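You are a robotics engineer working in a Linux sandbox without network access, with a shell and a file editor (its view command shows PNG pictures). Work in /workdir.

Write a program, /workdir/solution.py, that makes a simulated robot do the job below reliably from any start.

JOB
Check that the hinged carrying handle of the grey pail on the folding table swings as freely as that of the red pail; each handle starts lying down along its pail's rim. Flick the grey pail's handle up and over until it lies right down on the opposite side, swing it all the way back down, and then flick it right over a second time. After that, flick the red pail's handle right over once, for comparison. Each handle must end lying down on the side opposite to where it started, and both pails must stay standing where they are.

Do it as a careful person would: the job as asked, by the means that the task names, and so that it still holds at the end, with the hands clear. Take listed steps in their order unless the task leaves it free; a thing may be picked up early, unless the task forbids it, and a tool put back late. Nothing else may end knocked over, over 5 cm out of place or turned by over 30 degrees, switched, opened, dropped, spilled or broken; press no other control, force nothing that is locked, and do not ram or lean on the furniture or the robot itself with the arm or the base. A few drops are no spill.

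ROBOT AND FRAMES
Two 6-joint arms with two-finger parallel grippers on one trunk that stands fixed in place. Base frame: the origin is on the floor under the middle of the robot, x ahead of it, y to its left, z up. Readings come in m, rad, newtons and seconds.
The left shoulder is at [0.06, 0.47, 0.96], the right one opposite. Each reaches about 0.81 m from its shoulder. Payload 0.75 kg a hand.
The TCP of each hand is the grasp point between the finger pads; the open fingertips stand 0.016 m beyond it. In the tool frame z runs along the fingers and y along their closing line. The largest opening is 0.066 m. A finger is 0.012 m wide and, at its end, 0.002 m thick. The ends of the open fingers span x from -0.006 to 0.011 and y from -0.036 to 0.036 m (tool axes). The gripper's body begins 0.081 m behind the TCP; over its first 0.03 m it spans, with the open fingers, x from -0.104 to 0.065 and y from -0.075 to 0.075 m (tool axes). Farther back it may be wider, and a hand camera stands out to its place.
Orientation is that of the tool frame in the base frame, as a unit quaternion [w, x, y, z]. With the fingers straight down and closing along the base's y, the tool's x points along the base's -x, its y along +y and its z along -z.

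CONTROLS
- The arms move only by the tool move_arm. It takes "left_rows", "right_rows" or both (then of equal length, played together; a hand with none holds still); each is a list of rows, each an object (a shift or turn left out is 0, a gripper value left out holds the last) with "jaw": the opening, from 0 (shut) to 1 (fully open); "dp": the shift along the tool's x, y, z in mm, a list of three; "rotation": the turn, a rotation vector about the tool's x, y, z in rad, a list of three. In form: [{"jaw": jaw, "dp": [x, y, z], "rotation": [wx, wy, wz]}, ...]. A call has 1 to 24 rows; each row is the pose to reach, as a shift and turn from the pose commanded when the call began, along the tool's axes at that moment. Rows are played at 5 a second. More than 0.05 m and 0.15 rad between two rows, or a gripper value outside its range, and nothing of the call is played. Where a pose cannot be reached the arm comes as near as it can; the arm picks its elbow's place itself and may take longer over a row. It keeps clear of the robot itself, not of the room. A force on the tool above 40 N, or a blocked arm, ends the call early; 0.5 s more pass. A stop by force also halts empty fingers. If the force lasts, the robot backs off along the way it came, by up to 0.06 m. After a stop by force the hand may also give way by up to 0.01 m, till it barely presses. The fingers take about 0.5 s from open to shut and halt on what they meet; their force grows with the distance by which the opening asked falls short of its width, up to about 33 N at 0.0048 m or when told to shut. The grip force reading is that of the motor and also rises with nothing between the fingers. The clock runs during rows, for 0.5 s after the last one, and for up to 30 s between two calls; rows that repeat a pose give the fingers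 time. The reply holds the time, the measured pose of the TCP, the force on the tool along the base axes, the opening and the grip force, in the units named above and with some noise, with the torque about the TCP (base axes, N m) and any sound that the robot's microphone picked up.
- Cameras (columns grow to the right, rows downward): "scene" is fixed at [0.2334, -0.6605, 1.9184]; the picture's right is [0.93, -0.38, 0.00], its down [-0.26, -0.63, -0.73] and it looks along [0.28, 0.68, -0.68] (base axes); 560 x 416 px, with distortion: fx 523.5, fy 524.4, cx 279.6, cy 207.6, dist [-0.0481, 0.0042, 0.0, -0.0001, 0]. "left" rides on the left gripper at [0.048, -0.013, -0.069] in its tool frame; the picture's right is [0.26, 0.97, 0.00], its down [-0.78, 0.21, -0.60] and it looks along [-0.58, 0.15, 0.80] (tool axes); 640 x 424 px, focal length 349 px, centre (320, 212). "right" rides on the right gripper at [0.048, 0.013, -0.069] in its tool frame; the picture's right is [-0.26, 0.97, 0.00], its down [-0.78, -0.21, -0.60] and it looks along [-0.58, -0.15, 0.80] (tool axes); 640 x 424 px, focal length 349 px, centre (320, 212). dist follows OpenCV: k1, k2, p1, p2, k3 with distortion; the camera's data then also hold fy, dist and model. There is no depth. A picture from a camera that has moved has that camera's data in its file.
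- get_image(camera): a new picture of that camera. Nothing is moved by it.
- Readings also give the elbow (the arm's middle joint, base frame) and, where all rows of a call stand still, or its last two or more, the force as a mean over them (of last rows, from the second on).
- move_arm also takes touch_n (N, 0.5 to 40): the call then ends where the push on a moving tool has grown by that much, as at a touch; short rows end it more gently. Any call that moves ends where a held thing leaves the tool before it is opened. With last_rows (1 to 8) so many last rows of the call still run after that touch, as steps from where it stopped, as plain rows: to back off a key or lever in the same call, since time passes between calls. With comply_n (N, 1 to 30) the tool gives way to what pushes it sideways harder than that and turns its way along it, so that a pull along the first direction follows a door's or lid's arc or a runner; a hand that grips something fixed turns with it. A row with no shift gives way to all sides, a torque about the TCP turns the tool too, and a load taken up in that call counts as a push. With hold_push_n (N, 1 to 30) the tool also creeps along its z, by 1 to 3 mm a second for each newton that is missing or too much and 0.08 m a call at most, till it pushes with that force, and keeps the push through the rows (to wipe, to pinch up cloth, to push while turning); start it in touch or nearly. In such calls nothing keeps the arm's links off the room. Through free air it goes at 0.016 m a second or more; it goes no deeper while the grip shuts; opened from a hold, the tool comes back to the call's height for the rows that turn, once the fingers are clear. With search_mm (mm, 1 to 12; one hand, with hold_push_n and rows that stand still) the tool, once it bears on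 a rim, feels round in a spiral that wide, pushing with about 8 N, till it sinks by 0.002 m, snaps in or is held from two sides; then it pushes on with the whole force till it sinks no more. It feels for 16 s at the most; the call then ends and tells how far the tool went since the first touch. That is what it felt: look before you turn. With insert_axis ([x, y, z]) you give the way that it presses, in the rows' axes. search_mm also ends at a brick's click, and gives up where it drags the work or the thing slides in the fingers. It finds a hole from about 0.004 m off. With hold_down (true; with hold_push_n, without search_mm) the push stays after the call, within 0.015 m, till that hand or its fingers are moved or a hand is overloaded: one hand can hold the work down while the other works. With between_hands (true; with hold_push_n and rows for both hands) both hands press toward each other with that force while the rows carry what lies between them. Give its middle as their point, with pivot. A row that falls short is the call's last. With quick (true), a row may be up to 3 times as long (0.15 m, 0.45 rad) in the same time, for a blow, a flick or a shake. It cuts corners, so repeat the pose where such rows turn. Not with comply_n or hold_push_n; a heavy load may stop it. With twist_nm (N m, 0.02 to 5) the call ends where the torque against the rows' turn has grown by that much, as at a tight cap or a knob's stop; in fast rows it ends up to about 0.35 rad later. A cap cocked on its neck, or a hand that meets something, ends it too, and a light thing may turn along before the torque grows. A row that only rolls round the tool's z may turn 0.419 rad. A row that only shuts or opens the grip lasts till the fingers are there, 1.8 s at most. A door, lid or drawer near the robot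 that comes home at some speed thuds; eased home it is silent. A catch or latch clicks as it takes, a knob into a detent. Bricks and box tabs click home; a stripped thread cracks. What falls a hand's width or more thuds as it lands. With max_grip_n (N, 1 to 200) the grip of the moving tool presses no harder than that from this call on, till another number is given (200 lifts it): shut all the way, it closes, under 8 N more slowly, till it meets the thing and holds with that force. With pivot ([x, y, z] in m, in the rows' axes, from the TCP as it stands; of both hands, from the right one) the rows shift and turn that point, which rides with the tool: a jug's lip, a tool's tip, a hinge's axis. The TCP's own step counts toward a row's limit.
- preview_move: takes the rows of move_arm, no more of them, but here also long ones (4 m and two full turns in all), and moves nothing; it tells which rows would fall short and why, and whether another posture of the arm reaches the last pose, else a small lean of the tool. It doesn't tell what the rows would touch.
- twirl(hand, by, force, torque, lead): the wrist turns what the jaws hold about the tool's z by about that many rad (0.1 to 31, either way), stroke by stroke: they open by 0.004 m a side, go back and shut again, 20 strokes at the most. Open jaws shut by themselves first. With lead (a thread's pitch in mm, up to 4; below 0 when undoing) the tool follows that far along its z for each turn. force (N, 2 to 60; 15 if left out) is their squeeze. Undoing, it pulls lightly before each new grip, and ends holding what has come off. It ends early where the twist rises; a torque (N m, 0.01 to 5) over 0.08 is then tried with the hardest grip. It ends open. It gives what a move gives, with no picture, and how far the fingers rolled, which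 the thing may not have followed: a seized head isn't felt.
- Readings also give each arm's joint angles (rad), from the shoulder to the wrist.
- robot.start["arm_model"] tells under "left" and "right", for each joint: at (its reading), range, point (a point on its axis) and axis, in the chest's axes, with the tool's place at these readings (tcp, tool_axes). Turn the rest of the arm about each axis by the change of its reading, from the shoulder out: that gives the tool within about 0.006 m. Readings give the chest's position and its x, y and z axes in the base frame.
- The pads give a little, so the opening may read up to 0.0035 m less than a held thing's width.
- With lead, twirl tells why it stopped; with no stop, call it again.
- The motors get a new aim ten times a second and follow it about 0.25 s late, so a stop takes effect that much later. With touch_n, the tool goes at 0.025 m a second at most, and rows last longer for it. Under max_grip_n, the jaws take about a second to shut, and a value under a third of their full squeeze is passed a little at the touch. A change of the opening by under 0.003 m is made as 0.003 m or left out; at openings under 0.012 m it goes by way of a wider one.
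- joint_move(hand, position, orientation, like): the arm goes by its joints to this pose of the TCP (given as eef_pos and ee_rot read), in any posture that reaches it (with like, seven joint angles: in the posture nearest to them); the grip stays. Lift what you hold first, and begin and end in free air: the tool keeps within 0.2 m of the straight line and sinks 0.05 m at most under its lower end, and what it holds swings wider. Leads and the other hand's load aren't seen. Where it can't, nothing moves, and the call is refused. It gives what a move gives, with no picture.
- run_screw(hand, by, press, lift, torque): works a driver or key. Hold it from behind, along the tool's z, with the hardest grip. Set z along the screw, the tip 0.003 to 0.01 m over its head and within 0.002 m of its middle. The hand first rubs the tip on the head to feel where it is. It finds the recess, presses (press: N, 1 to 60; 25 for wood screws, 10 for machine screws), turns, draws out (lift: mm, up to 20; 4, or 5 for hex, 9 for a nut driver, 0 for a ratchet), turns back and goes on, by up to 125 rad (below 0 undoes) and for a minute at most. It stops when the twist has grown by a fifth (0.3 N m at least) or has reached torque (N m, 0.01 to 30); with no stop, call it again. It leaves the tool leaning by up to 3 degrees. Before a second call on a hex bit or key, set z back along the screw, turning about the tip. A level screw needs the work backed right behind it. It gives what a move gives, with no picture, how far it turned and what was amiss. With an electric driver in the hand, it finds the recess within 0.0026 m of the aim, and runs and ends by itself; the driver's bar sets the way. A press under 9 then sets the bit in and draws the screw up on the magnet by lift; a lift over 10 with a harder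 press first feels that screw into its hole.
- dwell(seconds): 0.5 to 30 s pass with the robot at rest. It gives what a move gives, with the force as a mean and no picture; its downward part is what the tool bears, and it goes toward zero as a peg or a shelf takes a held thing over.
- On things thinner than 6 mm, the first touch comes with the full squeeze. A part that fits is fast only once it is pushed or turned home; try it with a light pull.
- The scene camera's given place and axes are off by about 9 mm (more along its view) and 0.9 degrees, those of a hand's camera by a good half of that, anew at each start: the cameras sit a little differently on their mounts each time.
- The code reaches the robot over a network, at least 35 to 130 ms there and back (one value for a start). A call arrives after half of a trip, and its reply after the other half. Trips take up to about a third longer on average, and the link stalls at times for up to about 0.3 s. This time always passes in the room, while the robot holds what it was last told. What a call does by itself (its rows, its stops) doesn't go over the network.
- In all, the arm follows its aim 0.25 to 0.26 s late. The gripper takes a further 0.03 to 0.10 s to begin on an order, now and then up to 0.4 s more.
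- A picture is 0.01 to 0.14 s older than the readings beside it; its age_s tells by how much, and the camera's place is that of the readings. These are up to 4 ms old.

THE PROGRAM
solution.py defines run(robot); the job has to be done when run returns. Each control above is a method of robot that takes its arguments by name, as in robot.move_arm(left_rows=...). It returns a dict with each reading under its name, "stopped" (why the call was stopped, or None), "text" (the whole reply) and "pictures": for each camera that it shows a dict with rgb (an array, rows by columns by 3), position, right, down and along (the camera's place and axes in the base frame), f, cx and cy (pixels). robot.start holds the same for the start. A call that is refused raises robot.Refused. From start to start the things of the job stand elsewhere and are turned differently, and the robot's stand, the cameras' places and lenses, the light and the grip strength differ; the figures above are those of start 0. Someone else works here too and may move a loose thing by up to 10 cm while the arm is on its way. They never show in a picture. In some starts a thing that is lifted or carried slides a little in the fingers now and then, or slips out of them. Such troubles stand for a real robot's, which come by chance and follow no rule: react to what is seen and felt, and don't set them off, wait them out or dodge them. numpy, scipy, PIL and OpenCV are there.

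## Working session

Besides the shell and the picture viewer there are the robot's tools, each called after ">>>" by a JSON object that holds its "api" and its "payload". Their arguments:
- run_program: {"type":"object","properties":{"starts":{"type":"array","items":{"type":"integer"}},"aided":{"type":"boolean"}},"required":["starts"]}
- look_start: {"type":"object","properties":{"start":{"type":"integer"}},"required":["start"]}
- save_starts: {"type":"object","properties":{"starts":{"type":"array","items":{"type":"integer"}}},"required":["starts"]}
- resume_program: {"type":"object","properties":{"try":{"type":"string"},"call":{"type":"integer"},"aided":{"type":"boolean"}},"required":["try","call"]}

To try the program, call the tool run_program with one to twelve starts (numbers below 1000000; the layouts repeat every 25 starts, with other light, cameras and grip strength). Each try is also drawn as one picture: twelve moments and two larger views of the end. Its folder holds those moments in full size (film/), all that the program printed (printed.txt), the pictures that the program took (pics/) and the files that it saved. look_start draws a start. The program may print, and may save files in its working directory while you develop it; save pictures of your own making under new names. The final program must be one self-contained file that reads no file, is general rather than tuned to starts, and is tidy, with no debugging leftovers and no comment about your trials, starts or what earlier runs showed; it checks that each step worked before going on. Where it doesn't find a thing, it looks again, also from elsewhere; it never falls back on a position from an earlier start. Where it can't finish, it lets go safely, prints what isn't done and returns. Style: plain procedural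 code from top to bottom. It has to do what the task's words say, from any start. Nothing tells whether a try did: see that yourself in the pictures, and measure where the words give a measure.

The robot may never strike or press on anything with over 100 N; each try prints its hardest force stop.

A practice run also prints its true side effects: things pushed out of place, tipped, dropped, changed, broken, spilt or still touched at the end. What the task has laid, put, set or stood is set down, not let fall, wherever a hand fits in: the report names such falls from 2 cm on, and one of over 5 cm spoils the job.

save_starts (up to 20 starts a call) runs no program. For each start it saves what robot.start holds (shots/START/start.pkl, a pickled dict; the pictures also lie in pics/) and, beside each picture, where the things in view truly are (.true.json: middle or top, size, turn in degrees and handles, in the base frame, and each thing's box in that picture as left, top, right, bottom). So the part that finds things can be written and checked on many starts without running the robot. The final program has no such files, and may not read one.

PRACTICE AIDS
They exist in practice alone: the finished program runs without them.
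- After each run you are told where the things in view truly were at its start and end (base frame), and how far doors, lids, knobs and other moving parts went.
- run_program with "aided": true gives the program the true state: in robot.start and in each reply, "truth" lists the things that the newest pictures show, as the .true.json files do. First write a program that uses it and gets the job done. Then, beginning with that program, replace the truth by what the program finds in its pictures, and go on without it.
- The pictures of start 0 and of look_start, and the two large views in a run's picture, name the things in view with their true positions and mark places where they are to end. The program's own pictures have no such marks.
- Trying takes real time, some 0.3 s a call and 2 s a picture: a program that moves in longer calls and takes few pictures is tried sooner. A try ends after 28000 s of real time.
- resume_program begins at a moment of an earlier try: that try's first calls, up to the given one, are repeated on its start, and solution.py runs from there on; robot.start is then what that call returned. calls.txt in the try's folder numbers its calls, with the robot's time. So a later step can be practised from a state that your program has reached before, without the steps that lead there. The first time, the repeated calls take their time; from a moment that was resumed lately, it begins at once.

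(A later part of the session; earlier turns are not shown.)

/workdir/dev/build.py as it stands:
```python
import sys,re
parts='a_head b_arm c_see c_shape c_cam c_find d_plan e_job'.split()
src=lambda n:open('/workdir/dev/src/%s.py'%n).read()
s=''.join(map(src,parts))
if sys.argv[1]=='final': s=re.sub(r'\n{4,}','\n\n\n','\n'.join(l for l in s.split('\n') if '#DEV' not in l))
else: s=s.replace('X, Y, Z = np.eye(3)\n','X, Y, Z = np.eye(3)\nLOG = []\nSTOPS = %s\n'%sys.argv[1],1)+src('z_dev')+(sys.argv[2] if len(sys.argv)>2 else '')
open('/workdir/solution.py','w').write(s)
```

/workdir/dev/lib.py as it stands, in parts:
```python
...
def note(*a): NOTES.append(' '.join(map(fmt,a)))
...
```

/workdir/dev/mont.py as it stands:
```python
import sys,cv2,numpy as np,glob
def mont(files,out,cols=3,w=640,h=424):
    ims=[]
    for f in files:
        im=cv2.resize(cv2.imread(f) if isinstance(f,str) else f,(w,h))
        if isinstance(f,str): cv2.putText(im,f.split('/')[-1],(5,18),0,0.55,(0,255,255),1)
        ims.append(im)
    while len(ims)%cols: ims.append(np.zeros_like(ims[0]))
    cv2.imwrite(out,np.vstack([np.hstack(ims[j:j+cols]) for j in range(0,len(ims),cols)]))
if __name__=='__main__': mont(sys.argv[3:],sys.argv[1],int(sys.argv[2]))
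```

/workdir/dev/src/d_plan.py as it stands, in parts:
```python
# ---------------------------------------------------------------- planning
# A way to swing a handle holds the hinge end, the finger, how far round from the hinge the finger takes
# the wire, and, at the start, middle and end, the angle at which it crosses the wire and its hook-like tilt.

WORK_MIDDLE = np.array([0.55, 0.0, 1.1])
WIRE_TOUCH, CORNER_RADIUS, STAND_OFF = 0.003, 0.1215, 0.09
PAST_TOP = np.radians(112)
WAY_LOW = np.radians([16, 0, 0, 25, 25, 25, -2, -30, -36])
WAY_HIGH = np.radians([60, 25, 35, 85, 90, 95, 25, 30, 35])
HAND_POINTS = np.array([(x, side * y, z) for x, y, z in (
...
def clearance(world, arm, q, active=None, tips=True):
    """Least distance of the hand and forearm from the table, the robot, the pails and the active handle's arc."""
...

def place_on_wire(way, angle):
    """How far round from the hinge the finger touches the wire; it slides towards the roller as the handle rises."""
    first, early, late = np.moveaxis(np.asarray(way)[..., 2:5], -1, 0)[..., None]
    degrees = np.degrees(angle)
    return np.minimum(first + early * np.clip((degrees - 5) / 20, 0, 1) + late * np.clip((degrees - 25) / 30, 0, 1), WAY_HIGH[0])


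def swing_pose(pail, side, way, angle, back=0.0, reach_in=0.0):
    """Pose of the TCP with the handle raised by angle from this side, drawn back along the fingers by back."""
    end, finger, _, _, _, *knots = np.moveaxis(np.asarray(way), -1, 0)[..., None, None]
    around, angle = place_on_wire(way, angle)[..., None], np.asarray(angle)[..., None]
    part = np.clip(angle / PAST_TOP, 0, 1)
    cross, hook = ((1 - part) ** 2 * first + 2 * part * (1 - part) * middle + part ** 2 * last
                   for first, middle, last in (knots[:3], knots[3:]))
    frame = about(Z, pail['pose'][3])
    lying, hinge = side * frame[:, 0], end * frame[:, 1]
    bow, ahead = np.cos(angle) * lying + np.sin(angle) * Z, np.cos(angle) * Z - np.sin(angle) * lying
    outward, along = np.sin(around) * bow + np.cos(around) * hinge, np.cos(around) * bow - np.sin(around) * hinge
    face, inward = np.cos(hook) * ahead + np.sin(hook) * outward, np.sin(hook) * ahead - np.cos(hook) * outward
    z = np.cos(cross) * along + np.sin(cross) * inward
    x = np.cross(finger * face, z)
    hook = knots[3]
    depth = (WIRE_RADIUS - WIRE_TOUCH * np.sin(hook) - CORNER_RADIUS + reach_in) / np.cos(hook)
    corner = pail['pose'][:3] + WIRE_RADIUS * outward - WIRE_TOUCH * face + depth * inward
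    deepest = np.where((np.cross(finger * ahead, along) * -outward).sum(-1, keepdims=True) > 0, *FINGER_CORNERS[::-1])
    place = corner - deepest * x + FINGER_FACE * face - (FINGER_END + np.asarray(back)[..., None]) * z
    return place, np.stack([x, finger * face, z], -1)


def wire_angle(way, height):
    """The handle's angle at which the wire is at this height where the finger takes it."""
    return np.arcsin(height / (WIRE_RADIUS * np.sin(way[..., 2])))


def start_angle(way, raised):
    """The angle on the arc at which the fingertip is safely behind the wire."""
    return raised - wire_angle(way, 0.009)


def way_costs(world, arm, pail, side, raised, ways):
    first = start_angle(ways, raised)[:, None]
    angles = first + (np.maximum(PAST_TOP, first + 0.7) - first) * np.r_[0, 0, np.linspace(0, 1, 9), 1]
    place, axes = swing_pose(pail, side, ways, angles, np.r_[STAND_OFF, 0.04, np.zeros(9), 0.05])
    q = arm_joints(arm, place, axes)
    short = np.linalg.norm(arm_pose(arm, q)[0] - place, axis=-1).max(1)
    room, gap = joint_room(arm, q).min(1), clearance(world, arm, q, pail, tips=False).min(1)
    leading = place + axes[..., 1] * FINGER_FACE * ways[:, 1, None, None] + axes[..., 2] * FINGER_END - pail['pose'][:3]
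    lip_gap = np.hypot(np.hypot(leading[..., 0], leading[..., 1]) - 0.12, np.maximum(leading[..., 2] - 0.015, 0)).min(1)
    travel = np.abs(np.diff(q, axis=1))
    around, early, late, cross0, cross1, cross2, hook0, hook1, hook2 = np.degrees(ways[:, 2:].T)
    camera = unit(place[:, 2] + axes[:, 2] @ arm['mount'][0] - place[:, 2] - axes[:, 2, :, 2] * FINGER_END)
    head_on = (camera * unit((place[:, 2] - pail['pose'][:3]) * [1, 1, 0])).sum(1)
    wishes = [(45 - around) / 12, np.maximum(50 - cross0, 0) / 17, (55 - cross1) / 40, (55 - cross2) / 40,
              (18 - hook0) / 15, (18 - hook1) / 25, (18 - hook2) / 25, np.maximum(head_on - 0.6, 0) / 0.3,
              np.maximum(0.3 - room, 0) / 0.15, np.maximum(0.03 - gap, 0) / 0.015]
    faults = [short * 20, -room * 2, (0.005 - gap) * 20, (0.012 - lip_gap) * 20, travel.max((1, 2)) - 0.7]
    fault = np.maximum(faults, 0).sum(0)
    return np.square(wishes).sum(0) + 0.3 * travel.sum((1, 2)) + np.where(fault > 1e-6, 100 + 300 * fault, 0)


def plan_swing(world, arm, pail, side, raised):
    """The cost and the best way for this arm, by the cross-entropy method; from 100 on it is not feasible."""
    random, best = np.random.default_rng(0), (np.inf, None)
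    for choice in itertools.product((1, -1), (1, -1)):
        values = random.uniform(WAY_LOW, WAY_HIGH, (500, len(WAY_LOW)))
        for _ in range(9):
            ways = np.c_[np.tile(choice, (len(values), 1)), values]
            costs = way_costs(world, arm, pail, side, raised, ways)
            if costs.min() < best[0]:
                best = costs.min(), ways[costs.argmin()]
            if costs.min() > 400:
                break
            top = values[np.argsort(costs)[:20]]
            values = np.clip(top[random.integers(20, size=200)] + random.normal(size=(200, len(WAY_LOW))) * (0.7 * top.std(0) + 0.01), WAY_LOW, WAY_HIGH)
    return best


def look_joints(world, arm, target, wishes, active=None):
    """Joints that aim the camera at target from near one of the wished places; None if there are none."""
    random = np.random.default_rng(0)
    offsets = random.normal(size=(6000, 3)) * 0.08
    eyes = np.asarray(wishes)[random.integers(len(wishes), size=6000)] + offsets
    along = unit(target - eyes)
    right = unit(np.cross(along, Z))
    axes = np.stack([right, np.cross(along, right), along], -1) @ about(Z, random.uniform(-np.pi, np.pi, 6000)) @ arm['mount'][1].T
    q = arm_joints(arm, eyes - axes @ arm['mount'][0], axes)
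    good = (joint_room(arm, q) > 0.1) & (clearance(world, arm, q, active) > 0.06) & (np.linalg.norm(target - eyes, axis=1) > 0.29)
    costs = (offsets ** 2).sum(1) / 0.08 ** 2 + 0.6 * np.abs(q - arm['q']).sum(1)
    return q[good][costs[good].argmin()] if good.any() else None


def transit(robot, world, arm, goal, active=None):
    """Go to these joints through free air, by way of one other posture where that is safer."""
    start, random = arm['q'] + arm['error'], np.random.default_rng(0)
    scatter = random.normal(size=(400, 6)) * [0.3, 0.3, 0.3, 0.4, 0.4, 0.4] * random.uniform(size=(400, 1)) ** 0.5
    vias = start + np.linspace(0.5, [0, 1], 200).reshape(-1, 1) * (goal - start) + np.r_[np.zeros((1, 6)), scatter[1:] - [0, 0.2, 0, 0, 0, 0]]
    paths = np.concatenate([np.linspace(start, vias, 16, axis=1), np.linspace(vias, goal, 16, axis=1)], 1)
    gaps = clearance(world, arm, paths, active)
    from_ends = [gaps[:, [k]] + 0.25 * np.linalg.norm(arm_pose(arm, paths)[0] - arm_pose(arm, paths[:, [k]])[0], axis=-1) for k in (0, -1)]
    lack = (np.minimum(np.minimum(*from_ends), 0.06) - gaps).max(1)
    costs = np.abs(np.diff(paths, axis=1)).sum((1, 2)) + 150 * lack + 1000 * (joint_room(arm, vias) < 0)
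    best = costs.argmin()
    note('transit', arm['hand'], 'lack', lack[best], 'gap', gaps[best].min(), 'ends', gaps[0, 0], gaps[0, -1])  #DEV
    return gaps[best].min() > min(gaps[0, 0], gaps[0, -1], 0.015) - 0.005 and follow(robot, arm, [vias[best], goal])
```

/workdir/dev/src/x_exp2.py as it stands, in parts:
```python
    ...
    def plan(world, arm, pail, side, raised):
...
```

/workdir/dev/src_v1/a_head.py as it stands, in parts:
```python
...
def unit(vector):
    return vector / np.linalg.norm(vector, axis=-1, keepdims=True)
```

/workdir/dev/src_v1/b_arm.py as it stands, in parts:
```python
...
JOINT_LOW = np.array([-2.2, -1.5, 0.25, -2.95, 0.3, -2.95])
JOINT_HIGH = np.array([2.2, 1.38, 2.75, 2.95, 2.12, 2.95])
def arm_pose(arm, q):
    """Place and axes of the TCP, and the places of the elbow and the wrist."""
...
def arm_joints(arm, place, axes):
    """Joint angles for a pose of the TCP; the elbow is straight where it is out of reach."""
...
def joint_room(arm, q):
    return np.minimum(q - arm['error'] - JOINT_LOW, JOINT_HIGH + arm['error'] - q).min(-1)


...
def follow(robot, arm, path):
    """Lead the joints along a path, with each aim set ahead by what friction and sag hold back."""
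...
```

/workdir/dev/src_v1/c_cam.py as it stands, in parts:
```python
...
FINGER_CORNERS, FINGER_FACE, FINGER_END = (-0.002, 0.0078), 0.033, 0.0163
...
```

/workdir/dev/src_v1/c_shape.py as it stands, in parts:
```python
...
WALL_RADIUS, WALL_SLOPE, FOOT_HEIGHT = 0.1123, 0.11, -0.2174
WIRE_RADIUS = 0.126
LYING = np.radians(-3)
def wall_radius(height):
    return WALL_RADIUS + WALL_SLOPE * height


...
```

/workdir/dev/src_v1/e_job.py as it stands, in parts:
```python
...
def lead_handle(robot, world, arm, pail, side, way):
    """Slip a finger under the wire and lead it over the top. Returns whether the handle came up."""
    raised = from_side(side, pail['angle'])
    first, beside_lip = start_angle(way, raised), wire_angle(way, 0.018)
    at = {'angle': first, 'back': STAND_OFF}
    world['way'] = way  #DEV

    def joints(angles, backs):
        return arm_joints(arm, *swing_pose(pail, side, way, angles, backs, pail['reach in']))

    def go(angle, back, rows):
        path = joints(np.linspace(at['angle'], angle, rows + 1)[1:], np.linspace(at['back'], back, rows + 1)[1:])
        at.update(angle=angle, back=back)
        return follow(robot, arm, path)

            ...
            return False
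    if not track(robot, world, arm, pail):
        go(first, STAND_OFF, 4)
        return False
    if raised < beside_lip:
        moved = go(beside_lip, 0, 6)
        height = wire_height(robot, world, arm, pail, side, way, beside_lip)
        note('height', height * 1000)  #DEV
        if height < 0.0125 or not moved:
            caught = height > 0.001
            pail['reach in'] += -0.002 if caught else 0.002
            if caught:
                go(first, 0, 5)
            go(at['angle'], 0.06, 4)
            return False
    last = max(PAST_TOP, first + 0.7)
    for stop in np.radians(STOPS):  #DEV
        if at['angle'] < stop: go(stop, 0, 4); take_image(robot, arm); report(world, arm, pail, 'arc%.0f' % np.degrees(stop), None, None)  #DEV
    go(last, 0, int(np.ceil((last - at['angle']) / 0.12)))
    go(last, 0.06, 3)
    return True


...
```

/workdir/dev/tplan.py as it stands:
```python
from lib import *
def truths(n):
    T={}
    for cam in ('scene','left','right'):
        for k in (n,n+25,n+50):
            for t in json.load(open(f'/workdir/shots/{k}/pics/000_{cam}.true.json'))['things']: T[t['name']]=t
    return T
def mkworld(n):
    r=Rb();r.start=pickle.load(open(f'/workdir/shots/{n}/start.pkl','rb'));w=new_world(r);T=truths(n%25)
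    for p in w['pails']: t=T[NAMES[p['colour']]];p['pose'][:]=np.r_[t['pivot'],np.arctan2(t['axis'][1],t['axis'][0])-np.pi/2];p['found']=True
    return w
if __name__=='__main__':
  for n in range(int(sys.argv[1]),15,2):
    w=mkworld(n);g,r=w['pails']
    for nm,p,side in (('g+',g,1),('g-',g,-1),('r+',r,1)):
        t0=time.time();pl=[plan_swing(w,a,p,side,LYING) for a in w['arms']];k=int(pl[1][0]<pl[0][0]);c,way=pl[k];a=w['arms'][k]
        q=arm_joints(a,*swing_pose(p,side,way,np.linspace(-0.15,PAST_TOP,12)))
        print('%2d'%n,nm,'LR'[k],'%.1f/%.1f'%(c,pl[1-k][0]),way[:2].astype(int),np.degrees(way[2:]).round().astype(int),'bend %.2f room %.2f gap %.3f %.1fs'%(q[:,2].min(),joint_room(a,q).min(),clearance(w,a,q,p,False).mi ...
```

```bash
cd /workdir/dev; cat > rn.sh <<'E'
#!/bin/bash
grep -E '===|PLAN|arc|lift|inspect s|STOP|Trace|Error|height ' ../runs/$1/notes.txt | sed -E 's/ err \[[^]]*\]//; s/ pose \[[^]]*\]//' | cut -c1-170
E
chmod +x rn.sh; ./rn.sh 018_start0
```

```text
=== EXP grey (58 0 0) (58 0 0)
PLAN grey 1 left (3.4 1949.5) [ 1. -1.] [58.  0.  0. 72. 62. 60. 14. 18. 22.]
#1 grey l inspect s0.25 T51 u0 a-3.0 57.2 | true -3.0 [0.515, 0.077, 1.1] 57
PLAN grey 1 left (3.4 1933.0) [ 1. -1.] [58.  0.  0. 72. 61. 60. 15. 20. 23.]
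#6 grey l lift s0.24 T32 u0 a7.7 ekf r120.0 z12.8 fit r120.9 z12.4 drv[ 0.9 -0.5 -2.7] | true 7.7 [0.515, 0.077, 1.1] 57
height 14.4
#7 grey l arc30 ekf r120.5 z48.3 drv[-0.1 -0.3 -1.7] | true 28.4 [0.514, 0.076, 1.1] 58
#8 grey l arc55 ekf r122.2 z83.5 drv[-0.3  0.8  0. ] | true 53.2 [0.513, 0.077, 1.1] 59
#9 grey l arc75 ekf r123.3 z101.2 drv[-1.4 -0.5  2.1] | true 74.4 [0.513, 0.077, 1.1] 59
#10 grey l arc85 ekf r120.2 z101.8 drv[ 1.2 -0.5 -0.5] | true 82.7 [0.513, 0.077, 1.1] 59
#11 grey l arc90 ekf r122.0 z103.3 drv[-0.5  0.2  0.4] | true 88.3 [0.513, 0.077, 1.1] 59
#12 grey l arc95 ekf r119.9 z100.8 drv[-0.5 -0.8 -1.7] | true 93.5 [0.513, 0.077, 1.1] 59
#13 grey l arc100 ekf r121.4 z100.8 drv[-1.3  0.1 -0.8] | true 98.5 [0.513, 0.077, 1.1] 59
#14 grey l arc105 ekf r120.6 z99.1 drv[ 0.4  0.3 -0.4] | true 176.7 [0.513, 0.077, 1.1] 59
#15 grey l arc110 ekf r122.5 z98.1 drv[-0.7 -1.1  0.9] | true 183.0 [0.513, 0.077, 1.1] 59
#16 grey l inspect s0.27 T53 u0 a182.0 58.6 | true 183.0 [0.513, 0.077, 1.1] 59
=== result True
=== EXP grey (30 10 18) (30 10 18)
PLAN grey -1 left (3.6 1711.7) [1. 1.] [30. 10. 18. 62. 49. 57. 15. 17. 21.]
#21 grey l lift s0.19 T13 u7 a168.6 ekf r120.6 z14.7 fit r120.5 z11.3 drv[-0.4 -0.3 -3.6] | true 166.8 [0.512, 0.071, 1.101] 63
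height 12.5
#22 grey l inspect s0.29 T58 u0 a183.0 58.8 | true 183.0 [0.509, 0.076, 1.1] 59
PLAN grey -1 left (3.6 1719.7) [1. 1.] [30. 10. 18. 62. 46. 56. 16. 15. 23.]
#27 grey l lift s0.19 T12 u7 a169.4 ekf r122.5 z15.8 fit r120.5 z11.3 drv[-0.1  0.5 -2.3] | true 166.1 [0.51, 0.071, 1.101] 62
height 11.6
#28 grey l inspect s0.28 T57 u0 a183.0 59.1 | true 183.0 [0.507, 0.076, 1.1] 59
PLAN grey -1 left (3.6 1723.4) [1. 1.] [30. 10. 18. 61. 51. 57. 16. 16. 23.]
#33 grey l lift s0.22 T16 u4 a169.4 ekf r124.0 z14.1 fit r123.2 z11.2 drv[ 0.2 -0.7 -3.9] | true 167.4 [0.507, 0.071, 1.101] 63
height 11.6
#34 grey l inspect s0.27 T54 u0 a183.0 59.4 | true 183.0 [0.504, 0.076, 1.1] 59
PLAN grey -1 left (3.6 1719.3) [1. 1.] [30. 10. 18. 60. 47. 56. 15. 16. 21.]
#39 grey l lift s0.27 T16 u1 a183.0 ekf r126.9 z18.2 fit r129.0 z17.5 drv[-0.2 -2.6  0.3] | true 183.0 [0.506, 0.076, 1.1] 59
height -3.3
#40 grey l inspect s0.28 T55 u0 a183.0 59.3 | true 183.0 [0.506, 0.076, 1.1] 59
PLAN grey -1 left (3.6 1715.6) [1. 1.] [30. 10. 18. 60. 48. 54. 15. 16. 20.]
#45 grey l lift s0.20 T12 u12 a175.8 ekf r124.8 z14.5 fit r126.4 z12.1 drv[-0.4  1.1 -3.4] | true 166.8 [0.506, 0.071, 1.101] 62
height 4.6
#46 grey l inspect s0.29 T58 u0 a183.0 59.5 | true 183.0 [0.503, 0.076, 1.1] 59
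PLAN grey -1 left (3.6 1720.8) [1. 1.] [30. 10. 18. 60. 46. 59. 15. 17. 23.]
#51 grey l lift s0.26 T16 u5 a180.6 ekf r127.5 z17.1 fit r132.1 z15.9 drv[-1.  -1.  -0.8] | true 183.0 [0.503, 0.076, 1.1] 59
height -0.655
#52 grey l inspect s0.28 T56 u0 a183.0 59.5 | true 183.0 [0.503, 0.076, 1.1] 59
PLAN grey -1 left (3.6 1718.8) [1. 1.] [30. 10. 18. 60. 49. 57. 15. 17. 24.]
#57 grey l lift s0.16 T8 u3 a165.4 ekf r123.9 z16.0 fit r120.5 z15.0 drv[ 0.2  0.8 -2. ] | true 165.1 [0.502, 0.071, 1.101] 63
height 15.9
#58 grey l arc25 ekf r126.1 z30.7 drv[-0.7 -0.7 -0.7] | true 152.1 [0.502, 0.066, 1.101] 66
#59 grey l arc40 ekf r128.3 z57.6 drv[-3.3 -1.8 -1. ] | true 134.5 [0.499, 0.066, 1.1] 67
#60 grey l arc55 ekf r126.3 z87.1 drv[ 0.4 -0.2  1.7] | true 117.6 [0.499, 0.066, 1.1] 67
#61 grey l arc80 ekf r127.1 z106.9 drv[1.1 0.4 2.6] | true 91.5 [0.499, 0.066, 1.1] 67
#62 grey l inspect s0.23 T48 u0 a81.0 67.0 | true 81.3 [0.499, 0.066, 1.1] 67
PLAN grey -1 left (2.6 1444.6) [ 1. -1.] [30. 10. 18. 76. 56. 63. 18. 16. 19.]
#67 grey l inspect s0.25 T45 u0 a-2.0 66.6 | true -3.0 [0.499, 0.066, 1.1] 67
=== result True
=== EXP grey (28 0 0) (28 0 0)
PLAN grey 1 left (4.6 1008.8) [1. 1.] [28.  0.  0. 64. 53. 51. 20. 18. 17.]
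#72 grey l lift s0.24 T37 u2 a14.0 ekf r120.1 z11.6 fit r118.3 z11.6 drv[ 1.5  0.2 -4. ] | true 13.4 [0.5, 0.066, 1.1] 67
height 14.3
#73 grey l arc25 ekf r120.8 z21.1 drv[ 0.7 -0.1 -1.4] | true 22.0 [0.5, 0.065, 1.101] 67
#74 grey l arc32 ekf r121.7 z28.0 drv[-0.6  0.1 -0.8] | true 29.4 [0.499, 0.065, 1.101] 68
#75 grey l arc40 ekf r122.9 z36.3 drv[-1.3  0.5  0.8] | true 40.1 [0.498, 0.066, 1.1] 67
#76 grey l arc48 ekf r121.1 z40.5 drv[-0.  -0.3 -0.9] | true 43.0 [0.496, 0.064, 1.1] 69
#77 grey l inspect s0.27 T52 u0 a-3.0 89.0 | true -3.0 [0.488, 0.033, 1.1] 89
PLAN grey 1 left (5.8 286.3) [1. 1.] [28.  0.  0. 85. 57. 53. 18. 19. 35.]
#82 grey l lift s0.20 T24 u2 a13.1 ekf r121.1 z12.4 fit r118.1 z11.1 drv[ 0.   1.  -3.2] | true 14.2 [0.486, 0.033, 1.1] 89
height 13.4
#83 grey l arc25 ekf r121.0 z21.0 drv[-0.4 -1.5 -1.5] | true 21.5 [0.486, 0.032, 1.101] 91
#84 grey l arc32 ekf r122.5 z30.0 drv[-0.2  1.5  1.1] | true 31.5 [0.485, 0.033, 1.1] 89
#85 grey l arc40 ekf r120.8 z35.4 drv[ 0.1 -1.  -0.2] | true 37.0 [0.484, 0.031, 1.1] 91
#86 grey l arc48 ekf r120.8 z41.1 drv[ 0.4 -0.4 -0.2] | true 42.4 [0.483, 0.03, 1.1] 92
#87 grey l inspect s0.27 T68 u0 a-3.0 95.5 | true -3.0 [0.412, 0.028, 1.1] 95
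PLAN grey 1 right (644.6 443.4) [1. 1.] [ 28.   0.   0.  26.  34.  82.  -0. -27. -30.]
#88 grey r inspect s0.25 T55 u0 a2.0 94.8 | true -3.0 [0.412, 0.028, 1.1] 95
#89 grey r inspect s0.24 T49 u0 a1.0 95.1 | true -3.0 [0.412, 0.028, 1.1] 95
PLAN grey 1 right (673.6 414.4) [1. 1.] [ 28.   0.   0.  26.  34.  82.  -0. -27. -30.]
=== result False
=== EXP red (38 5 15) (38 5 15)
PLAN red 1 right (1423.0 6.6) [-1.  1.] [38.  5. 15. 38. 25. 31. 10. -6. -2.]
#90 red r inspect s0.27 T59 u0 a-3.0 0.1 | true -3.0 [0.55, -0.26, 1.1] 0
PLAN red 1 right (1444.8 5.9) [-1.  1.] [38.  5. 15. 41. 25. 33. 12. -7.  7.]
#95 red r lift s0.26 T32 u0 a11.0 ekf r120.1 z12.6 fit r120.1 z12.4 drv[-0.3  0.4 -3.2] | true 10.9 [0.551, -0.26, 1.1] 1
height 14.8
#96 red r arc25 ekf r123.7 z35.3 drv[ 0.2 -1.3  2.6] | true 29.1 [0.554, -0.259, 1.1] 3
#97 red r arc40 ekf r122.4 z58.6 drv[1.1 0.2 0.2] | true 44.6 [0.557, -0.255, 1.101] 5
#98 red r arc55 ekf r122.1 z82.6 drv[ 1.1  0.4 -0.6] | true 59.2 [0.556, -0.258, 1.1] 5
#99 red r arc80 ekf r122.6 z103.0 drv[-3.3  0.4  1.6] | true 87.4 [0.556, -0.258, 1.1] 4
#100 red r inspect s0.27 T66 u0 a183.0 4.3 | true 183.0 [0.556, -0.258, 1.1] 4
=== result True
=== EXP red (58 0 0) (58 0 0)
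PLAN red -1 right (1351.9 9.4) [-1.  1.] [58.  0.  0. 50. 47. 40. 18. 20. 35.]
#105 red r lift s0.26 T70 u0 a172.3 ekf r120.2 z13.1 fit r120.4 z12.5 drv[ 0.4  0.1 -2.5] | true 171.9 [0.556, -0.258, 1.1] 4
height 14.4
#106 red r arc30 ekf r121.9 z49.4 drv[-0.3 -0.9 -0.7] | true 150.7 [0.556, -0.259, 1.1] 5
#107 red r arc55 ekf r120.6 z83.3 drv[ 0.3  0.7 -0.3] | true 125.5 [0.556, -0.259, 1.1] 5
#108 red r arc75 ekf r121.1 z99.0 drv[ 0.7  0.2 -0.1] | true 105.4 [0.556, -0.26, 1.1] 5
#109 red r arc85 ekf r122.6 z103.7 drv[ 0.1 -0.6  1.3] | true 95.0 [0.556, -0.26, 1.1] 5
#110 red r arc90 ekf r121.6 z103.2 drv[-2.9 -0.2  0.4] | true 92.0 [0.556, -0.26, 1.1] 5
#111 red r arc95 ekf r120.7 z101.8 drv[ 0.7 -0.  -0.8] | true 85.3 [0.556, -0.26, 1.1] 5
#112 red r arc100 ekf r121.5 z101.3 drv[ 0.9 -0.3  0. ] | true 80.0 [0.556, -0.26, 1.1] 5
#113 red r arc105 ekf r121.6 z100.0 drv[1.1 0.8 0.7] | true -3.0 [0.556, -0.26, 1.1] 5
#114 red r arc110 ekf r121.8 z97.6 drv[0.4 0.5 0.9] | true -3.0 [0.556, -0.26, 1.1] 5
#115 red r inspect s0.27 T60 u0 a-3.0 5.2 | true -3.0 [0.556, -0.26, 1.1] 5
=== result True
```

```bash
cd /workdir/dev; cat > t6.py <<'E'
from tplan import *
import pickle
W={}
for n in range(15):
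    W[n]=mkworld(n)
    for a in W[n]['arms']: a.pop('pictures');a.pop('free')
pickle.dump(W,open('worlds.pkl','wb'))
E
python t6.py; cat > t7.py <<'E'
from lib import *
W=pickle.load(open('worlds.pkl','rb'))
# start pose only: best alpha0 for lower limits of cross
al,cr,hk=np.meshgrid(np.arange(14,63,2),np.arange(5,90,5),np.arange(-10,36,5),indexing='ij')
al,cr,hk=[np.radians(v.ravel()) for v in (al,cr,hk)]
for n,w in W.items():
  g,r=w['pails']
  for nm,p,side in (('g+',g,1),('g-',g,-1),('r+',r,1)):
    out=[]
    res=[]
    for k,a in enumerate(w['arms']):
      for ch in itertools.product((1,-1),(1,-1)):
        ways=np.c_[np.tile(ch,(len(al),1)),al,0*al,0*al,cr,cr,cr,hk,hk,hk]
        first=start_angle(ways,LYING)[:,None]
        ang=np.c_[first,first,0*first+0.35]
        pl,ax=swing_pose(p,side,ways,ang,np.r_[0.05,0,0])
        q=arm_joints(a,pl,ax)
        ok=(np.linalg.norm(arm_pose(a,q)[0]-pl,axis=-1).max(1)<1e-4)&(joint_room(a,q).min(1)>0.02)
        gap=clearance(w,a,q,p,False).min(1)
        res.append((k,ch,ok,gap))
    for cmin,useg in ((39,1),(24,1),(14,1),(14,0)):
        best=(0,)
        for k,ch,ok,gap in res:
            m=ok&(np.degrees(cr)>cmin)&((gap>0.003)|(not useg))&(hk>-0.01)
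            if m.any():
                i=np.flatnonzero(m)[al[m].argmax()]
                best=max(best,(int(round(np.degrees(al[i]))),'LR'[k],ch))
        out.append(best)
    if out[0][0]<56: print(n,nm,*out)
E
python t7.py
```

```text
0 r+ (46, 'R', (-1, 1)) (56, 'R', (-1, 1)) (62, 'R', (-1, 1)) (62, 'R', (-1, 1))
1 r+ (38, 'R', (-1, 1)) (48, 'R', (-1, 1)) (50, 'R', (-1, 1)) (56, 'R', (-1, 1))
2 r+ (52, 'L', (1, 1)) (58, 'L', (1, 1)) (58, 'L', (1, 1)) (62, 'R', (1, -1))
3 g+ (50, 'L', (1, -1)) (62, 'L', (1, -1)) (62, 'L', (1, -1)) (62, 'L', (1, -1))
3 r+ (22, 'R', (-1, 1)) (32, 'R', (-1, 1)) (36, 'R', (-1, 1)) (46, 'L', (1, 1))
5 g+ (36, 'L', (1, 1)) (48, 'L', (1, 1)) (50, 'L', (1, -1)) (58, 'R', (-1, 1))
6 g+ (24, 'L', (1, 1)) (34, 'L', (1, 1)) (36, 'L', (1, -1)) (52, 'R', (-1, 1))
8 g+ (50, 'L', (1, 1)) (62, 'L', (1, -1)) (62, 'L', (1, -1)) (62, 'L', (1, -1))
8 r+ (38, 'R', (-1, 1)) (50, 'R', (-1, 1)) (52, 'R', (-1, 1)) (58, 'R', (-1, -1))
9 g+ (38, 'L', (1, 1)) (50, 'L', (1, 1)) (52, 'L', (1, -1)) (62, 'R', (-1, 1))
9 r+ (46, 'R', (-1, 1)) (58, 'R', (-1, 1)) (62, 'R', (-1, 1)) (62, 'R', (-1, 1))
10 r+ (48, 'R', (-1, 1)) (58, 'R', (-1, 1)) (62, 'R', (-1, 1)) (62, 'R', (-1, 1))
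11 g+ (54, 'R', (-1, -1)) (58, 'R', (-1, -1)) (58, 'R', (-1, 1)) (62, 'R', (-1, 1))
12 r+ (36, 'R', (-1, 1)) (44, 'R', (-1, 1)) (48, 'R', (-1, 1)) (56, 'R', (-1, 1))
13 r+ (18, 'L', (1, 1)) (28, 'L', (1, 1)) (28, 'L', (1, 1)) (62, 'L', (1, 1))
14 g+ (48, 'R', (-1, -1)) (56, 'R', (-1, -1)) (56, 'R', (-1, -1)) (62, 'R', (-1, 1))
14 r+ (40, 'R', (-1, 1)) (52, 'R', (-1, 1)) (56, 'R', (-1, 1)) (62, 'R', (-1, 1))
```

```bash
cd /workdir/dev; python - <<'E'
s=open('src/d_plan.py').read()
def rep(a,b):
    global s
    assert s.count(a)==1,(a,s.count(a))
    s=s.replace(a,b)
rep("""# A way to swing a handle holds the hinge end, the finger, how far round from the hinge the finger takes
# the wire, and, at the start, middle and end, the angle at which it crosses the wire and its hook-like tilt.
""","""# A way to swing a handle holds the hinge end, the finger, how far round from the hinge the finger takes
# the wire and how far it then slides on, and, at the start, middle and end, the angle at which it crosses
# the wire and its hook-like tilt. The farther from the hinge it pushes, the less it drags the light pail.
""")
rep("PAST_TOP = np.radians(112)","SLIDE_FROM, SLIDE_TO, PAST_TOP = np.radians([24, 60, 116])")
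rep("WAY_LOW = np.radians([16, 0, 0, 25, 25, 25, -2, -30, -36])\nWAY_HIGH = np.radians([60, 25, 35, 85, 90, 95, 25, 30, 35])",
"WAY_LOW = np.radians([16, 0, 24, 22, 22, -2, -30, -36])\nWAY_HIGH = np.radians([58, 40, 85, 90, 95, 25, 30, 35])")
i=s.index('def place_on_wire');j=s.index('def swing_pose')
s=s[:i]+s[j:]
rep("""    end, finger, _, _, _, *knots = np.moveaxis(np.asarray(way), -1, 0)[..., None, None]
    around, angle = place_on_wire(way, angle)[..., None], np.asarray(angle)[..., None]
""","""    end, finger, around, slide, *knots = np.moveaxis(np.asarray(way), -1, 0)[..., None, None]
    angle = np.asarray(angle)[..., None]
    around = around + slide * np.clip((angle - SLIDE_FROM) / (SLIDE_TO - SLIDE_FROM), 0, 1)
""")
rep("around, early, late, cross0,","around, slide, cross0,")
rep("""    camera = unit(place[:, 2] + axes[:, 2] @ arm['mount'][0] - place[:, 2] - axes[:, 2, :, 2] * FINGER_END)
""","""    camera = unit(axes[:, 2] @ (arm['mount'][0] - FINGER_END * Z))
""")
rep("""    wishes = [(45 - around) / 12, np.maximum(50 - cross0, 0) / 17,""","""    wishes = [(54 - around) / 12, (57 - around - slide) / 5, np.maximum(50 - cross0, 0) / 17,""")
i=s.index('def plan_swing');j=s.index('def look_joints')
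s=s[:i]+'''def minimise(costs_of, values, low, high, hopeless=np.inf):
    """The least cost and its values, by the cross-entropy method from these first guesses."""
    random, best = np.random.default_rng(0), (np.inf, None)
    for _ in range(9):
        costs = costs_of(values)
        if costs.min() < best[0]:
            best = costs.min(), values[costs.argmin()]
        if costs.min() > hopeless:
            break
        top = values[np.argsort(costs)[:20]]
        scatter = random.normal(size=(200,) + top.shape[1:]) * (0.7 * top.std(0) + 0.01)
        values = np.clip(top[random.integers(20, size=200)] + scatter, low, high)
    return best


def plan_swing(world, arm, pail, side, raised):
    """The cost and the best way for this arm; from 100 on it is not feasible."""
    guesses, plans = np.random.default_rng(0).uniform(WAY_LOW, WAY_HIGH, (800, len(WAY_LOW))), []
    for choice in itertools.product((1, -1), (1, -1)):
        cost, values = minimise(lambda values: way_costs(world, arm, pail, side, raised, np.c_[[choice] * len(values), values]),
                                guesses, WAY_LOW, WAY_HIGH, hopeless=500)
        plans.append((cost, np.r_[choice, values]))
    return min(plans, key=lambda plan: plan[0])


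'''+s[j:]
i=s.index('def transit')
s=s[:i]+'''def transit(robot, world, arm, goal, active=None):
    """Go to these joints through free air, by way of two other postures. Returns whether the arm got there."""
    ends, random = np.array([arm['q'] + arm['error'], goal]), np.random.default_rng(0)
    end_gaps, end_places = clearance(world, arm, ends, active), arm_pose(arm, ends)[0]

    def paths_via(vias):
        stops = [ends[0], vias[:, 0], vias[:, 1], ends[1]]
        return np.concatenate([np.linspace(first, last, 12, axis=1) for first, last in zip(stops, stops[1:])], 1)

    def costs_of(vias):
        paths = paths_via(vias)
        from_ends = np.linalg.norm(arm_pose(arm, paths)[0][:, :, None] - end_places, axis=-1)
        lack = np.minimum((end_gaps + 0.25 * from_ends).min(-1), 0.06) - clearance(world, arm, paths, active)
        return np.linalg.norm(np.diff(paths, axis=1), axis=-1).sum(1) + 150 * lack.max(1).clip(0)

    low, high = JOINT_LOW + arm['error'] + 0.03, JOINT_HIGH + arm['error'] - 0.03
    scatter = (random.normal(size=(500, 2, 6)) * 0.4 - [0, 0.3, 0, 0, 0, 0]) * np.linspace(0, 1, 500)[:, None, None]
    vias = minimise(costs_of, np.clip(np.linspace(*ends, 4)[1:3] + scatter, low, high), low, high)[1]
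    gap = clearance(world, arm, paths_via(vias[None]), active).min()
    note('transit', arm['hand'], 'gap', gap, 'ends', end_gaps)  #DEV
    return gap > min(*end_gaps, 0.015) - 0.005 and follow(robot, arm, [*vias, goal])
'''
open('src/d_plan.py','w').write(s)

s=open('src/e_job.py').read()
rep("wire_angle(way, 0.018)","wire_angle(way, 0.02)")
rep("if height < 0.0125 or not moved:","if height < 0.0105 or not moved:")
rep("go(last, 0, int(np.ceil((last - at['angle']) / 0.12)))","go(last, 0, int(np.ceil((last - at['angle']) / 0.1)))")
open('src/e_job.py','w').write(s)
E
cat > tplan2.py <<'E'
from lib import *
W=pickle.load(open('worlds.pkl','rb'))
for n in range(int(sys.argv[1]),15,2):
    w=W[n];g,r=w['pails']
    for nm,p,side in (('g+',g,1),('g-',g,-1),('r+',r,1)):
        t0=time.time();pl=[plan_swing(w,a,p,side,LYING) for a in w['arms']];k=int(pl[1][0]<pl[0][0]);c,way=pl[k];a=w['arms'][k]
        q=arm_joints(a,*swing_pose(p,side,way,np.linspace(-0.15,PAST_TOP,12)))
        if c>float(sys.argv[2]): print('%2d'%n,nm,'LR'[k],'%.1f/%.0f'%(c,pl[1-k][0]),way[:2].astype(int),np.degrees(way[2:]).round().astype(int),'bend %.2f room %.2f gap %.3f %.1fs'%(q[:,2].min(),joint_room(a,q).min(),clearance(w,a,q,p,False).min(),time.time()-t0),flush=True)
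E
(OMP_NUM_THREADS=1 python tplan2.py 0 4 > /tmp/a.txt & OMP_NUM_THREADS=1 python tplan2.py 1 4 > /tmp/b.txt; wait); sort -n /tmp/a.txt /tmp/b.txt
```

```text
 0 r+ R 5.7/1199 [-1  1] [40 15 45 22 42 14 12  9] bend 0.47 room 0.22 gap 0.015 0.7s
 1 g- L 4.8/858 [ 1 -1] [50  6 63 51 49 18 15 17] bend 0.85 room 0.50 gap 0.020 0.6s
 1 r+ R 8.6/679 [-1  1] [39 15 34 22 30  7 -4  6] bend 0.43 room 0.18 gap 0.013 0.6s
 2 g+ R 7.1/20 [-1 -1] [50  7 38 27 29 14  1  7] bend 0.66 room 0.26 gap 0.008 0.7s
 2 g- R 7.0/8 [-1 -1] [37 20 39 23 46 20 20 21] bend 0.55 room 0.30 gap 0.010 0.8s
 2 r+ R 5.7/40 [ 1 -1] [38 19 39 47 35 13 16 19] bend 0.67 room 0.41 gap 0.012 0.8s
 3 g+ L 4.1/732 [ 1 -1] [46 11 44 23 45 15  8 13] bend 0.49 room 0.24 gap 0.015 0.7s
 3 g- L 5.5/908 [ 1 -1] [49  7 48 53 45 13 11 23] bend 0.50 room 0.25 gap 0.015 0.6s
 3 r+ R 25.4/665 [-1  1] [ 24  23  25  23  31  12 -29 -18] bend 0.16 room -0.09 gap 0.005 0.6s
 5 g+ L 10.6/50 [ 1 -1] [37 17 31 22 43 -1 -6 -2] bend 0.37 room 0.12 gap 0.014 0.7s
 5 g- L 9.4/12 [ 1 -1] [49  1 79 68 44 18 23 35] bend 0.46 room 0.21 gap 0.007 0.9s
 6 g+ L 22.5/687 [ 1 -1] [ 28  15  31  22  31  10 -23  -9] bend 0.38 room 0.13 gap 0.011 0.6s
 6 g- L 29.3/403 [ 1 -1] [35  1 74 42 41  8 30 35] bend 0.33 room 0.08 gap 0.005 0.7s
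 7 r+ R 4.6/17 [ 1 -1] [51  6 36 35 45 16 16 21] bend 0.55 room 0.30 gap 0.009 0.8s
 8 g+ L 4.2/1000 [ 1 -1] [47  9 42 26 39 11 10 19] bend 0.51 room 0.26 gap 0.014 0.7s
 8 g- L 5.4/1171 [ 1 -1] [50  6 52 48 44 14 16 21] bend 0.51 room 0.26 gap 0.015 0.6s
 8 r+ R 8.6/758 [-1  1] [37 16 36 22 33 10 11  5] bend 0.34 room 0.09 gap 0.012 0.7s
 9 g+ L 8.6/663 [ 1 -1] [42 13 33 24 22 14 -5  5] bend 0.47 room 0.22 gap 0.008 0.6s
 9 g- L 8.1/490 [ 1 -1] [49  3 55 38 42 19 15 35] bend 0.45 room 0.20 gap 0.006 0.6s
 9 r+ R 5.2/685 [-1  1] [44 10 42 22 50 15 15 10] bend 0.46 room 0.21 gap 0.014 0.7s
10 g+ L 7.4/754 [-1  1] [38 21 32 46 39 15  9 18] bend 1.06 room 0.61 gap 0.008 0.7s
10 g- L 4.1/93 [-1  1] [49  7 57 47 47 16 20 15] bend 1.09 room 0.47 gap 0.019 0.8s
10 r+ R 6.6/201 [-1  1] [39 18 43 27 45  5 14  1] bend 0.40 room 0.15 gap 0.018 0.8s
11 g+ L 11.6/165 [-1  1] [32 26 24 46 46  3 19  6] bend 0.69 room 0.44 gap 0.008 0.8s
11 g- L 4.4/21 [-1  1] [54  2 63 45 56 18 18 24] bend 0.63 room 0.38 gap 0.020 0.8s
12 g- L 4.7/10 [ 1 -1] [53  3 60 56 49 16 15 17] bend 0.65 room 0.40 gap 0.020 0.8s
12 r+ R 13.5/93 [-1  1] [ 34  20  35  22  50  12 -10 -17] bend 0.26 room 0.01 gap 0.012 0.9s
13 g- L 4.7/1135 [ 1 -1] [53  4 62 50 51 17 21 22] bend 0.60 room 0.35 gap 0.020 0.6s
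13 r+ L 34.3/515 [1 1] [ 21  20  30  22  54   4 -24 -30] bend 0.98 room 0.08 gap 0.001 0.6s
14 g+ L 8.8/23 [-1  1] [45 14 24 26 48  4 14 13] bend 0.87 room 0.52 gap 0.006 0.9s
14 r+ R 8.1/46 [-1  1] [37 17 41 23 42 17 -1 -4] bend 0.43 room 0.18 gap 0.013 0.8s
```

```bash
cd /workdir/dev; python - <<'E'
s=open('src/d_plan.py').read()
def rep(a,b):
    global s
    assert s.count(a)==1,(a,s.count(a))
    s=s.replace(a,b)
rep("SLIDE_FROM, SLIDE_TO, PAST_TOP = np.radians([24, 60, 116])","PAST_TOP = np.radians(114)")
rep("WAY_LOW = np.radians([16, 0, 24, 22, 22, -2, -30, -36])\nWAY_HIGH = np.radians([58, 40, 85, 90, 95, 25, 30, 35])",
"WAY_LOW = np.radians([18, 0, 0, 24, 5, 15, -8, -35, -40])\nWAY_HIGH = np.radians([58, 40, 25, 85, 90, 95, 25, 35, 40])")
rep("""    end, finger, around, slide, *knots = np.moveaxis(np.asarray(way), -1, 0)[..., None, None]
    angle = np.asarray(angle)[..., None]
    around = around + slide * np.clip((angle - SLIDE_FROM) / (SLIDE_TO - SLIDE_FROM), 0, 1)
""","""    end, finger, _, _, _, *knots = np.moveaxis(np.asarray(way), -1, 0)[..., None, None]
    around, angle = place_on_wire(way, angle)[..., None], np.asarray(angle)[..., None]
""")
rep("def swing_pose(",'''def place_on_wire(way, angle):
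    """How far round from the hinge the finger touches the wire when the handle is raised by angle."""
    first, slide_on, slide_back = np.moveaxis(np.asarray(way)[..., 2:5], -1, 0)[..., None]
    degrees = np.degrees(angle)
    return first + slide_on * np.clip((degrees - 24) / 40, 0, 1) - slide_back * np.clip((degrees - 80) / 35, 0, 1)


def drag_on_pail(around, angle):
    """The moment that would spin the pail about its far foot, in units of the handle's weight moment."""
    push = (np.cos(angle) + HINGE_FRICTION) / (WIRE_RADIUS * np.sin(around))
    foot = wall_radius(FOOT_HEIGHT)
    return push * (np.sin(angle) * (WIRE_RADIUS * np.cos(around) + foot)
                   - FINGER_FRICTION * np.cos(angle) * (WIRE_RADIUS + foot * np.cos(around)))


def swing_pose(''')
rep("PAST_TOP = ","HINGE_FRICTION, FINGER_FRICTION = 0.19, 0.6\nPAST_TOP = ")
rep("around, slide, cross0,","around, slide_on, slide_back, cross0,")
rep("wishes = [(54 - around) / 12, (57 - around - slide) / 5, ","drag = drag_on_pail(place_on_wire(ways, angles), angles).max(1)\n    wishes = [(54 - around) / 14, np.maximum(drag - 0.52, 0) / 0.06, slide_on / 30, slide_back / 15, np.maximum(around + slide_on - 58, 0),\n              ")
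rep("(18 - hook0) / 15,","(18 - hook0) / 15, np.minimum(hook0, 0) / 5,")
open('src/d_plan.py','w').write(s)
s=open('tplan2.py').read()
s=s.replace("'bend %.2f room %.2f gap %.3f %.1fs'%(","'drag %.2f bend %.2f room %.2f gap %.3f %.1fs'%(drag_on_pail(place_on_wire(way,np.linspace(0,2,30)),np.linspace(0,2,30)).max(),")
open('tplan2.py','w').write(s)
E
(OMP_NUM_THREADS=1 python tplan2.py 0 8 > /tmp/a.txt & OMP_NUM_THREADS=1 python tplan2.py 1 8 > /tmp/b.txt; wait); sort -n /tmp/a.txt /tmp/b.txt
```

```text
 1 r+ R 9.4/617 [-1  1] [36 20  2 42 17 32 14 -1  6] drag 0.60 bend 0.43 room 0.18 gap 0.012 0.7s
 2 g+ R 8.1/27 [-1 -1] [42 16  8 46 25 41 12 -1 16] drag 0.56 bend 0.78 room 0.20 gap 0.013 0.9s
 3 r+ R 30.8/729 [-1  1] [ 26  24  16  24   8  40   0 -24 -15] drag 0.70 bend 0.31 room 0.06 gap 0.006 0.6s
 5 g+ L 9.9/358 [ 1 -1] [36 22  0 40  6 40 19  0  0] drag 0.56 bend 0.43 room 0.18 gap 0.009 0.9s
 6 g+ L 24.0/696 [ 1 -1] [ 30  20   2  27   8  36  14 -31  -6] drag 0.68 bend 0.40 room 0.15 gap 0.005 0.6s
 6 g- L 11.2/513 [ 1 -1] [51  4 24 85 47 52 19 33 40] drag 0.60 bend 0.45 room 0.20 gap 0.010 0.5s
 8 r+ R 9.8/818 [-1  1] [35 21  5 38 25 29 12 -5  6] drag 0.60 bend 0.49 room 0.24 gap 0.013 0.8s
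 9 g+ L 9.4/585 [ 1 -1] [40 15  2 36 10 35 22  9  5] drag 0.60 bend 0.52 room 0.27 gap 0.007 0.8s
10 g+ L 8.1/674 [-1  1] [33 25  3 35 36 46  9  9 28] drag 0.57 bend 1.15 room 0.60 gap 0.013 0.8s
11 g+ L 12.2/16 [-1  1] [34 25 10 24 24 71  8  9 13] drag 0.57 bend 0.80 room 0.55 gap 0.006 0.9s
12 r+ R 14.7/183 [-1  1] [ 35  22   0  35   5  49  20 -11 -12] drag 0.58 bend 0.56 room 0.08 gap 0.008 1.1s
13 r+ L 46.7/625 [1 1] [ 27  18  12  29  18  53  -8 -16 -24] drag 0.81 bend 0.93 room 0.01 gap 0.001 0.6s
14 g+ L 9.7/19 [-1  1] [45 11  6 24 21 61  6 19 19] drag 0.58 bend 0.85 room 0.41 gap 0.006 0.9s
14 r+ R 10.0/76 [-1  1] [36 19  0 39 14 58 17 -2  3] drag 0.60 bend 0.48 room 0.23 gap 0.012 0.9s
```

```bash
cd /workdir/dev; cat > sm.py <<'E'
import sys,re,glob,os,numpy as np
def summ(d,full):
    if not os.path.exists(d+'/notes.txt'): print(d,'no notes'); return
    L=open(d+'/notes.txt').read().split('\n'); print('==',os.path.basename(d),open(d+'/printed.txt').read().count('Done:'),'done')
    plan=None;cur=None;first={};last={}
    def tr(l):
        m=re.search(r'\| true (\S+) \[(.*?)\] (\S+)',l)
        return m and (float(m[1]),np.array(eval(m[2]))*1e3,float(m[3]))
    for l in L:
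        w=l.split()
        if not w: continue
        if w[0]=='PLAN': plan=l
        elif w[0] in('STOP','Traceback','===','!') or 'Error' in l: print('   ',l[:230])
        elif w[0]=='height' and cur: cur['x']+=' h'+w[1]
        elif w[0][0]=='#':
            t=tr(l);c=w[1]
            if t:
                if c in last and not cur and np.hypot(*(t[1]-last[c][1])[:2])>5: print('    moved by other?',w[0],c,(t[1]-last[c][1]).round(),t[2]-last[c][2])
                first.setdefault(c,t); last[c]=t
            if w[3]=='track':
                if not cur: cur=dict(t=t,x='',n=w[0],s=[])
                cur['s'].append(float(w[4][1:])); cur['r']=re.search(r'ekf (r\S+)',l)[1]
                if float(w[6][1:])>20: cur['x']+=' '+w[6]
            elif w[3]=='lift' and cur: cur['x']+=' %s/%s'%(w[4],re.search(r'fit (r\S+)',l)[1])
            elif w[3][:3]=='arc' and cur and t and cur['t']: cur['x']+=' [%s:%.0f %.0fmm %+.0f]'%(w[3][3:],t[0] if cur['t'][0]<90 else 180-t[0],np.hypot(*(t[1]-cur['t'][1])[:2]),t[2]-cur['t'][2])
            elif w[3]=='inspect':
                est=float(w[7][1:])
                if cur:
                    p=plan.split();way=re.findall(r'\[(.*?)\]',plan)
                    print(' ',cur['n'],p[1],p[2],p[3][0],way[0].replace('.','').replace(' ',''),' '.join(way[1].replace('.','').split()),'| s%.2f %s%s'%(min(cur['s']),cur['r'],cur['x']),'->a%.0f'%est,'true %.0f d%.0fmm %+.0f'%(t[0],np.hypot(*(t[1]-cur['t'][1])[:2]),t[2]-cur['t'][2]) if t and cur['t'] else '')
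                    cur=None
                elif t and abs(est-t[0])>3: print('    angle off',w[0],c,est,t[0])
    print('  total',{c:('%.0fmm %+.0f'%(np.hypot(*(last[c][1]-first[c][1])[:2]),last[c][2]-first[c][2])) for c in first},'pics',max([int(l.split()[0][1:]) for l in L if l[:1]=='#'],default=0))
for a in sys.argv[1:]:
    for d in sorted(glob.glob('/workdir/runs/%s*'%a)): summ(d,0)
E
python sm.py 017; python build.py "[45,70]"
```

```text
== 017_start0 4 done
  #2 grey 1 l 1-1 48 74 68 69 14 17 26 | s0.19 r121.3 s0.24/r120.2 h15.5 [30:27 2mm +2] [55:52 3mm +2] [80:77 4mm +3] ->a182 true 183 d4mm +3
  #11 grey -1 l 11 38 50 51 49 15 20 24 | s0.16 r119.6 s0.23/r123.0 h13.0 [30:26 1mm +0] [55:54 1mm +0] [80:71 5mm -3] ->a-3 true -3 d5mm -3
  #20 grey 1 l 1-1 48 71 64 68 14 20 28 | s0.21 r120.2 s0.24/r122.5 h14.6 [30:28 1mm +0] [55:54 2mm +0] [80:79 3mm +1] ->a182 true 183 d3mm +1
    angle off #30 red 3.0 -3.0
  #32 red 1 r -11 38 46 45 62 12 12 3 | s0.27 r121.1 s0.24/r121.5 h14.8 [30:31 0mm +0] [55:50 4mm -2] [80:56 23mm -15] ->a-3 true -3 d47mm -29
  #41 red 1 r -11 43 59 51 54 13 19 21 | s0.22 r120.5 s0.28/r118.1 h14.7 [30:27 1mm +0] [55:53 2mm -1] [80:75 5mm -3] ->a183 true 183 d5mm -3
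  total {'grey': '8mm +1', 'red': '52mm -32'} pics 49
```

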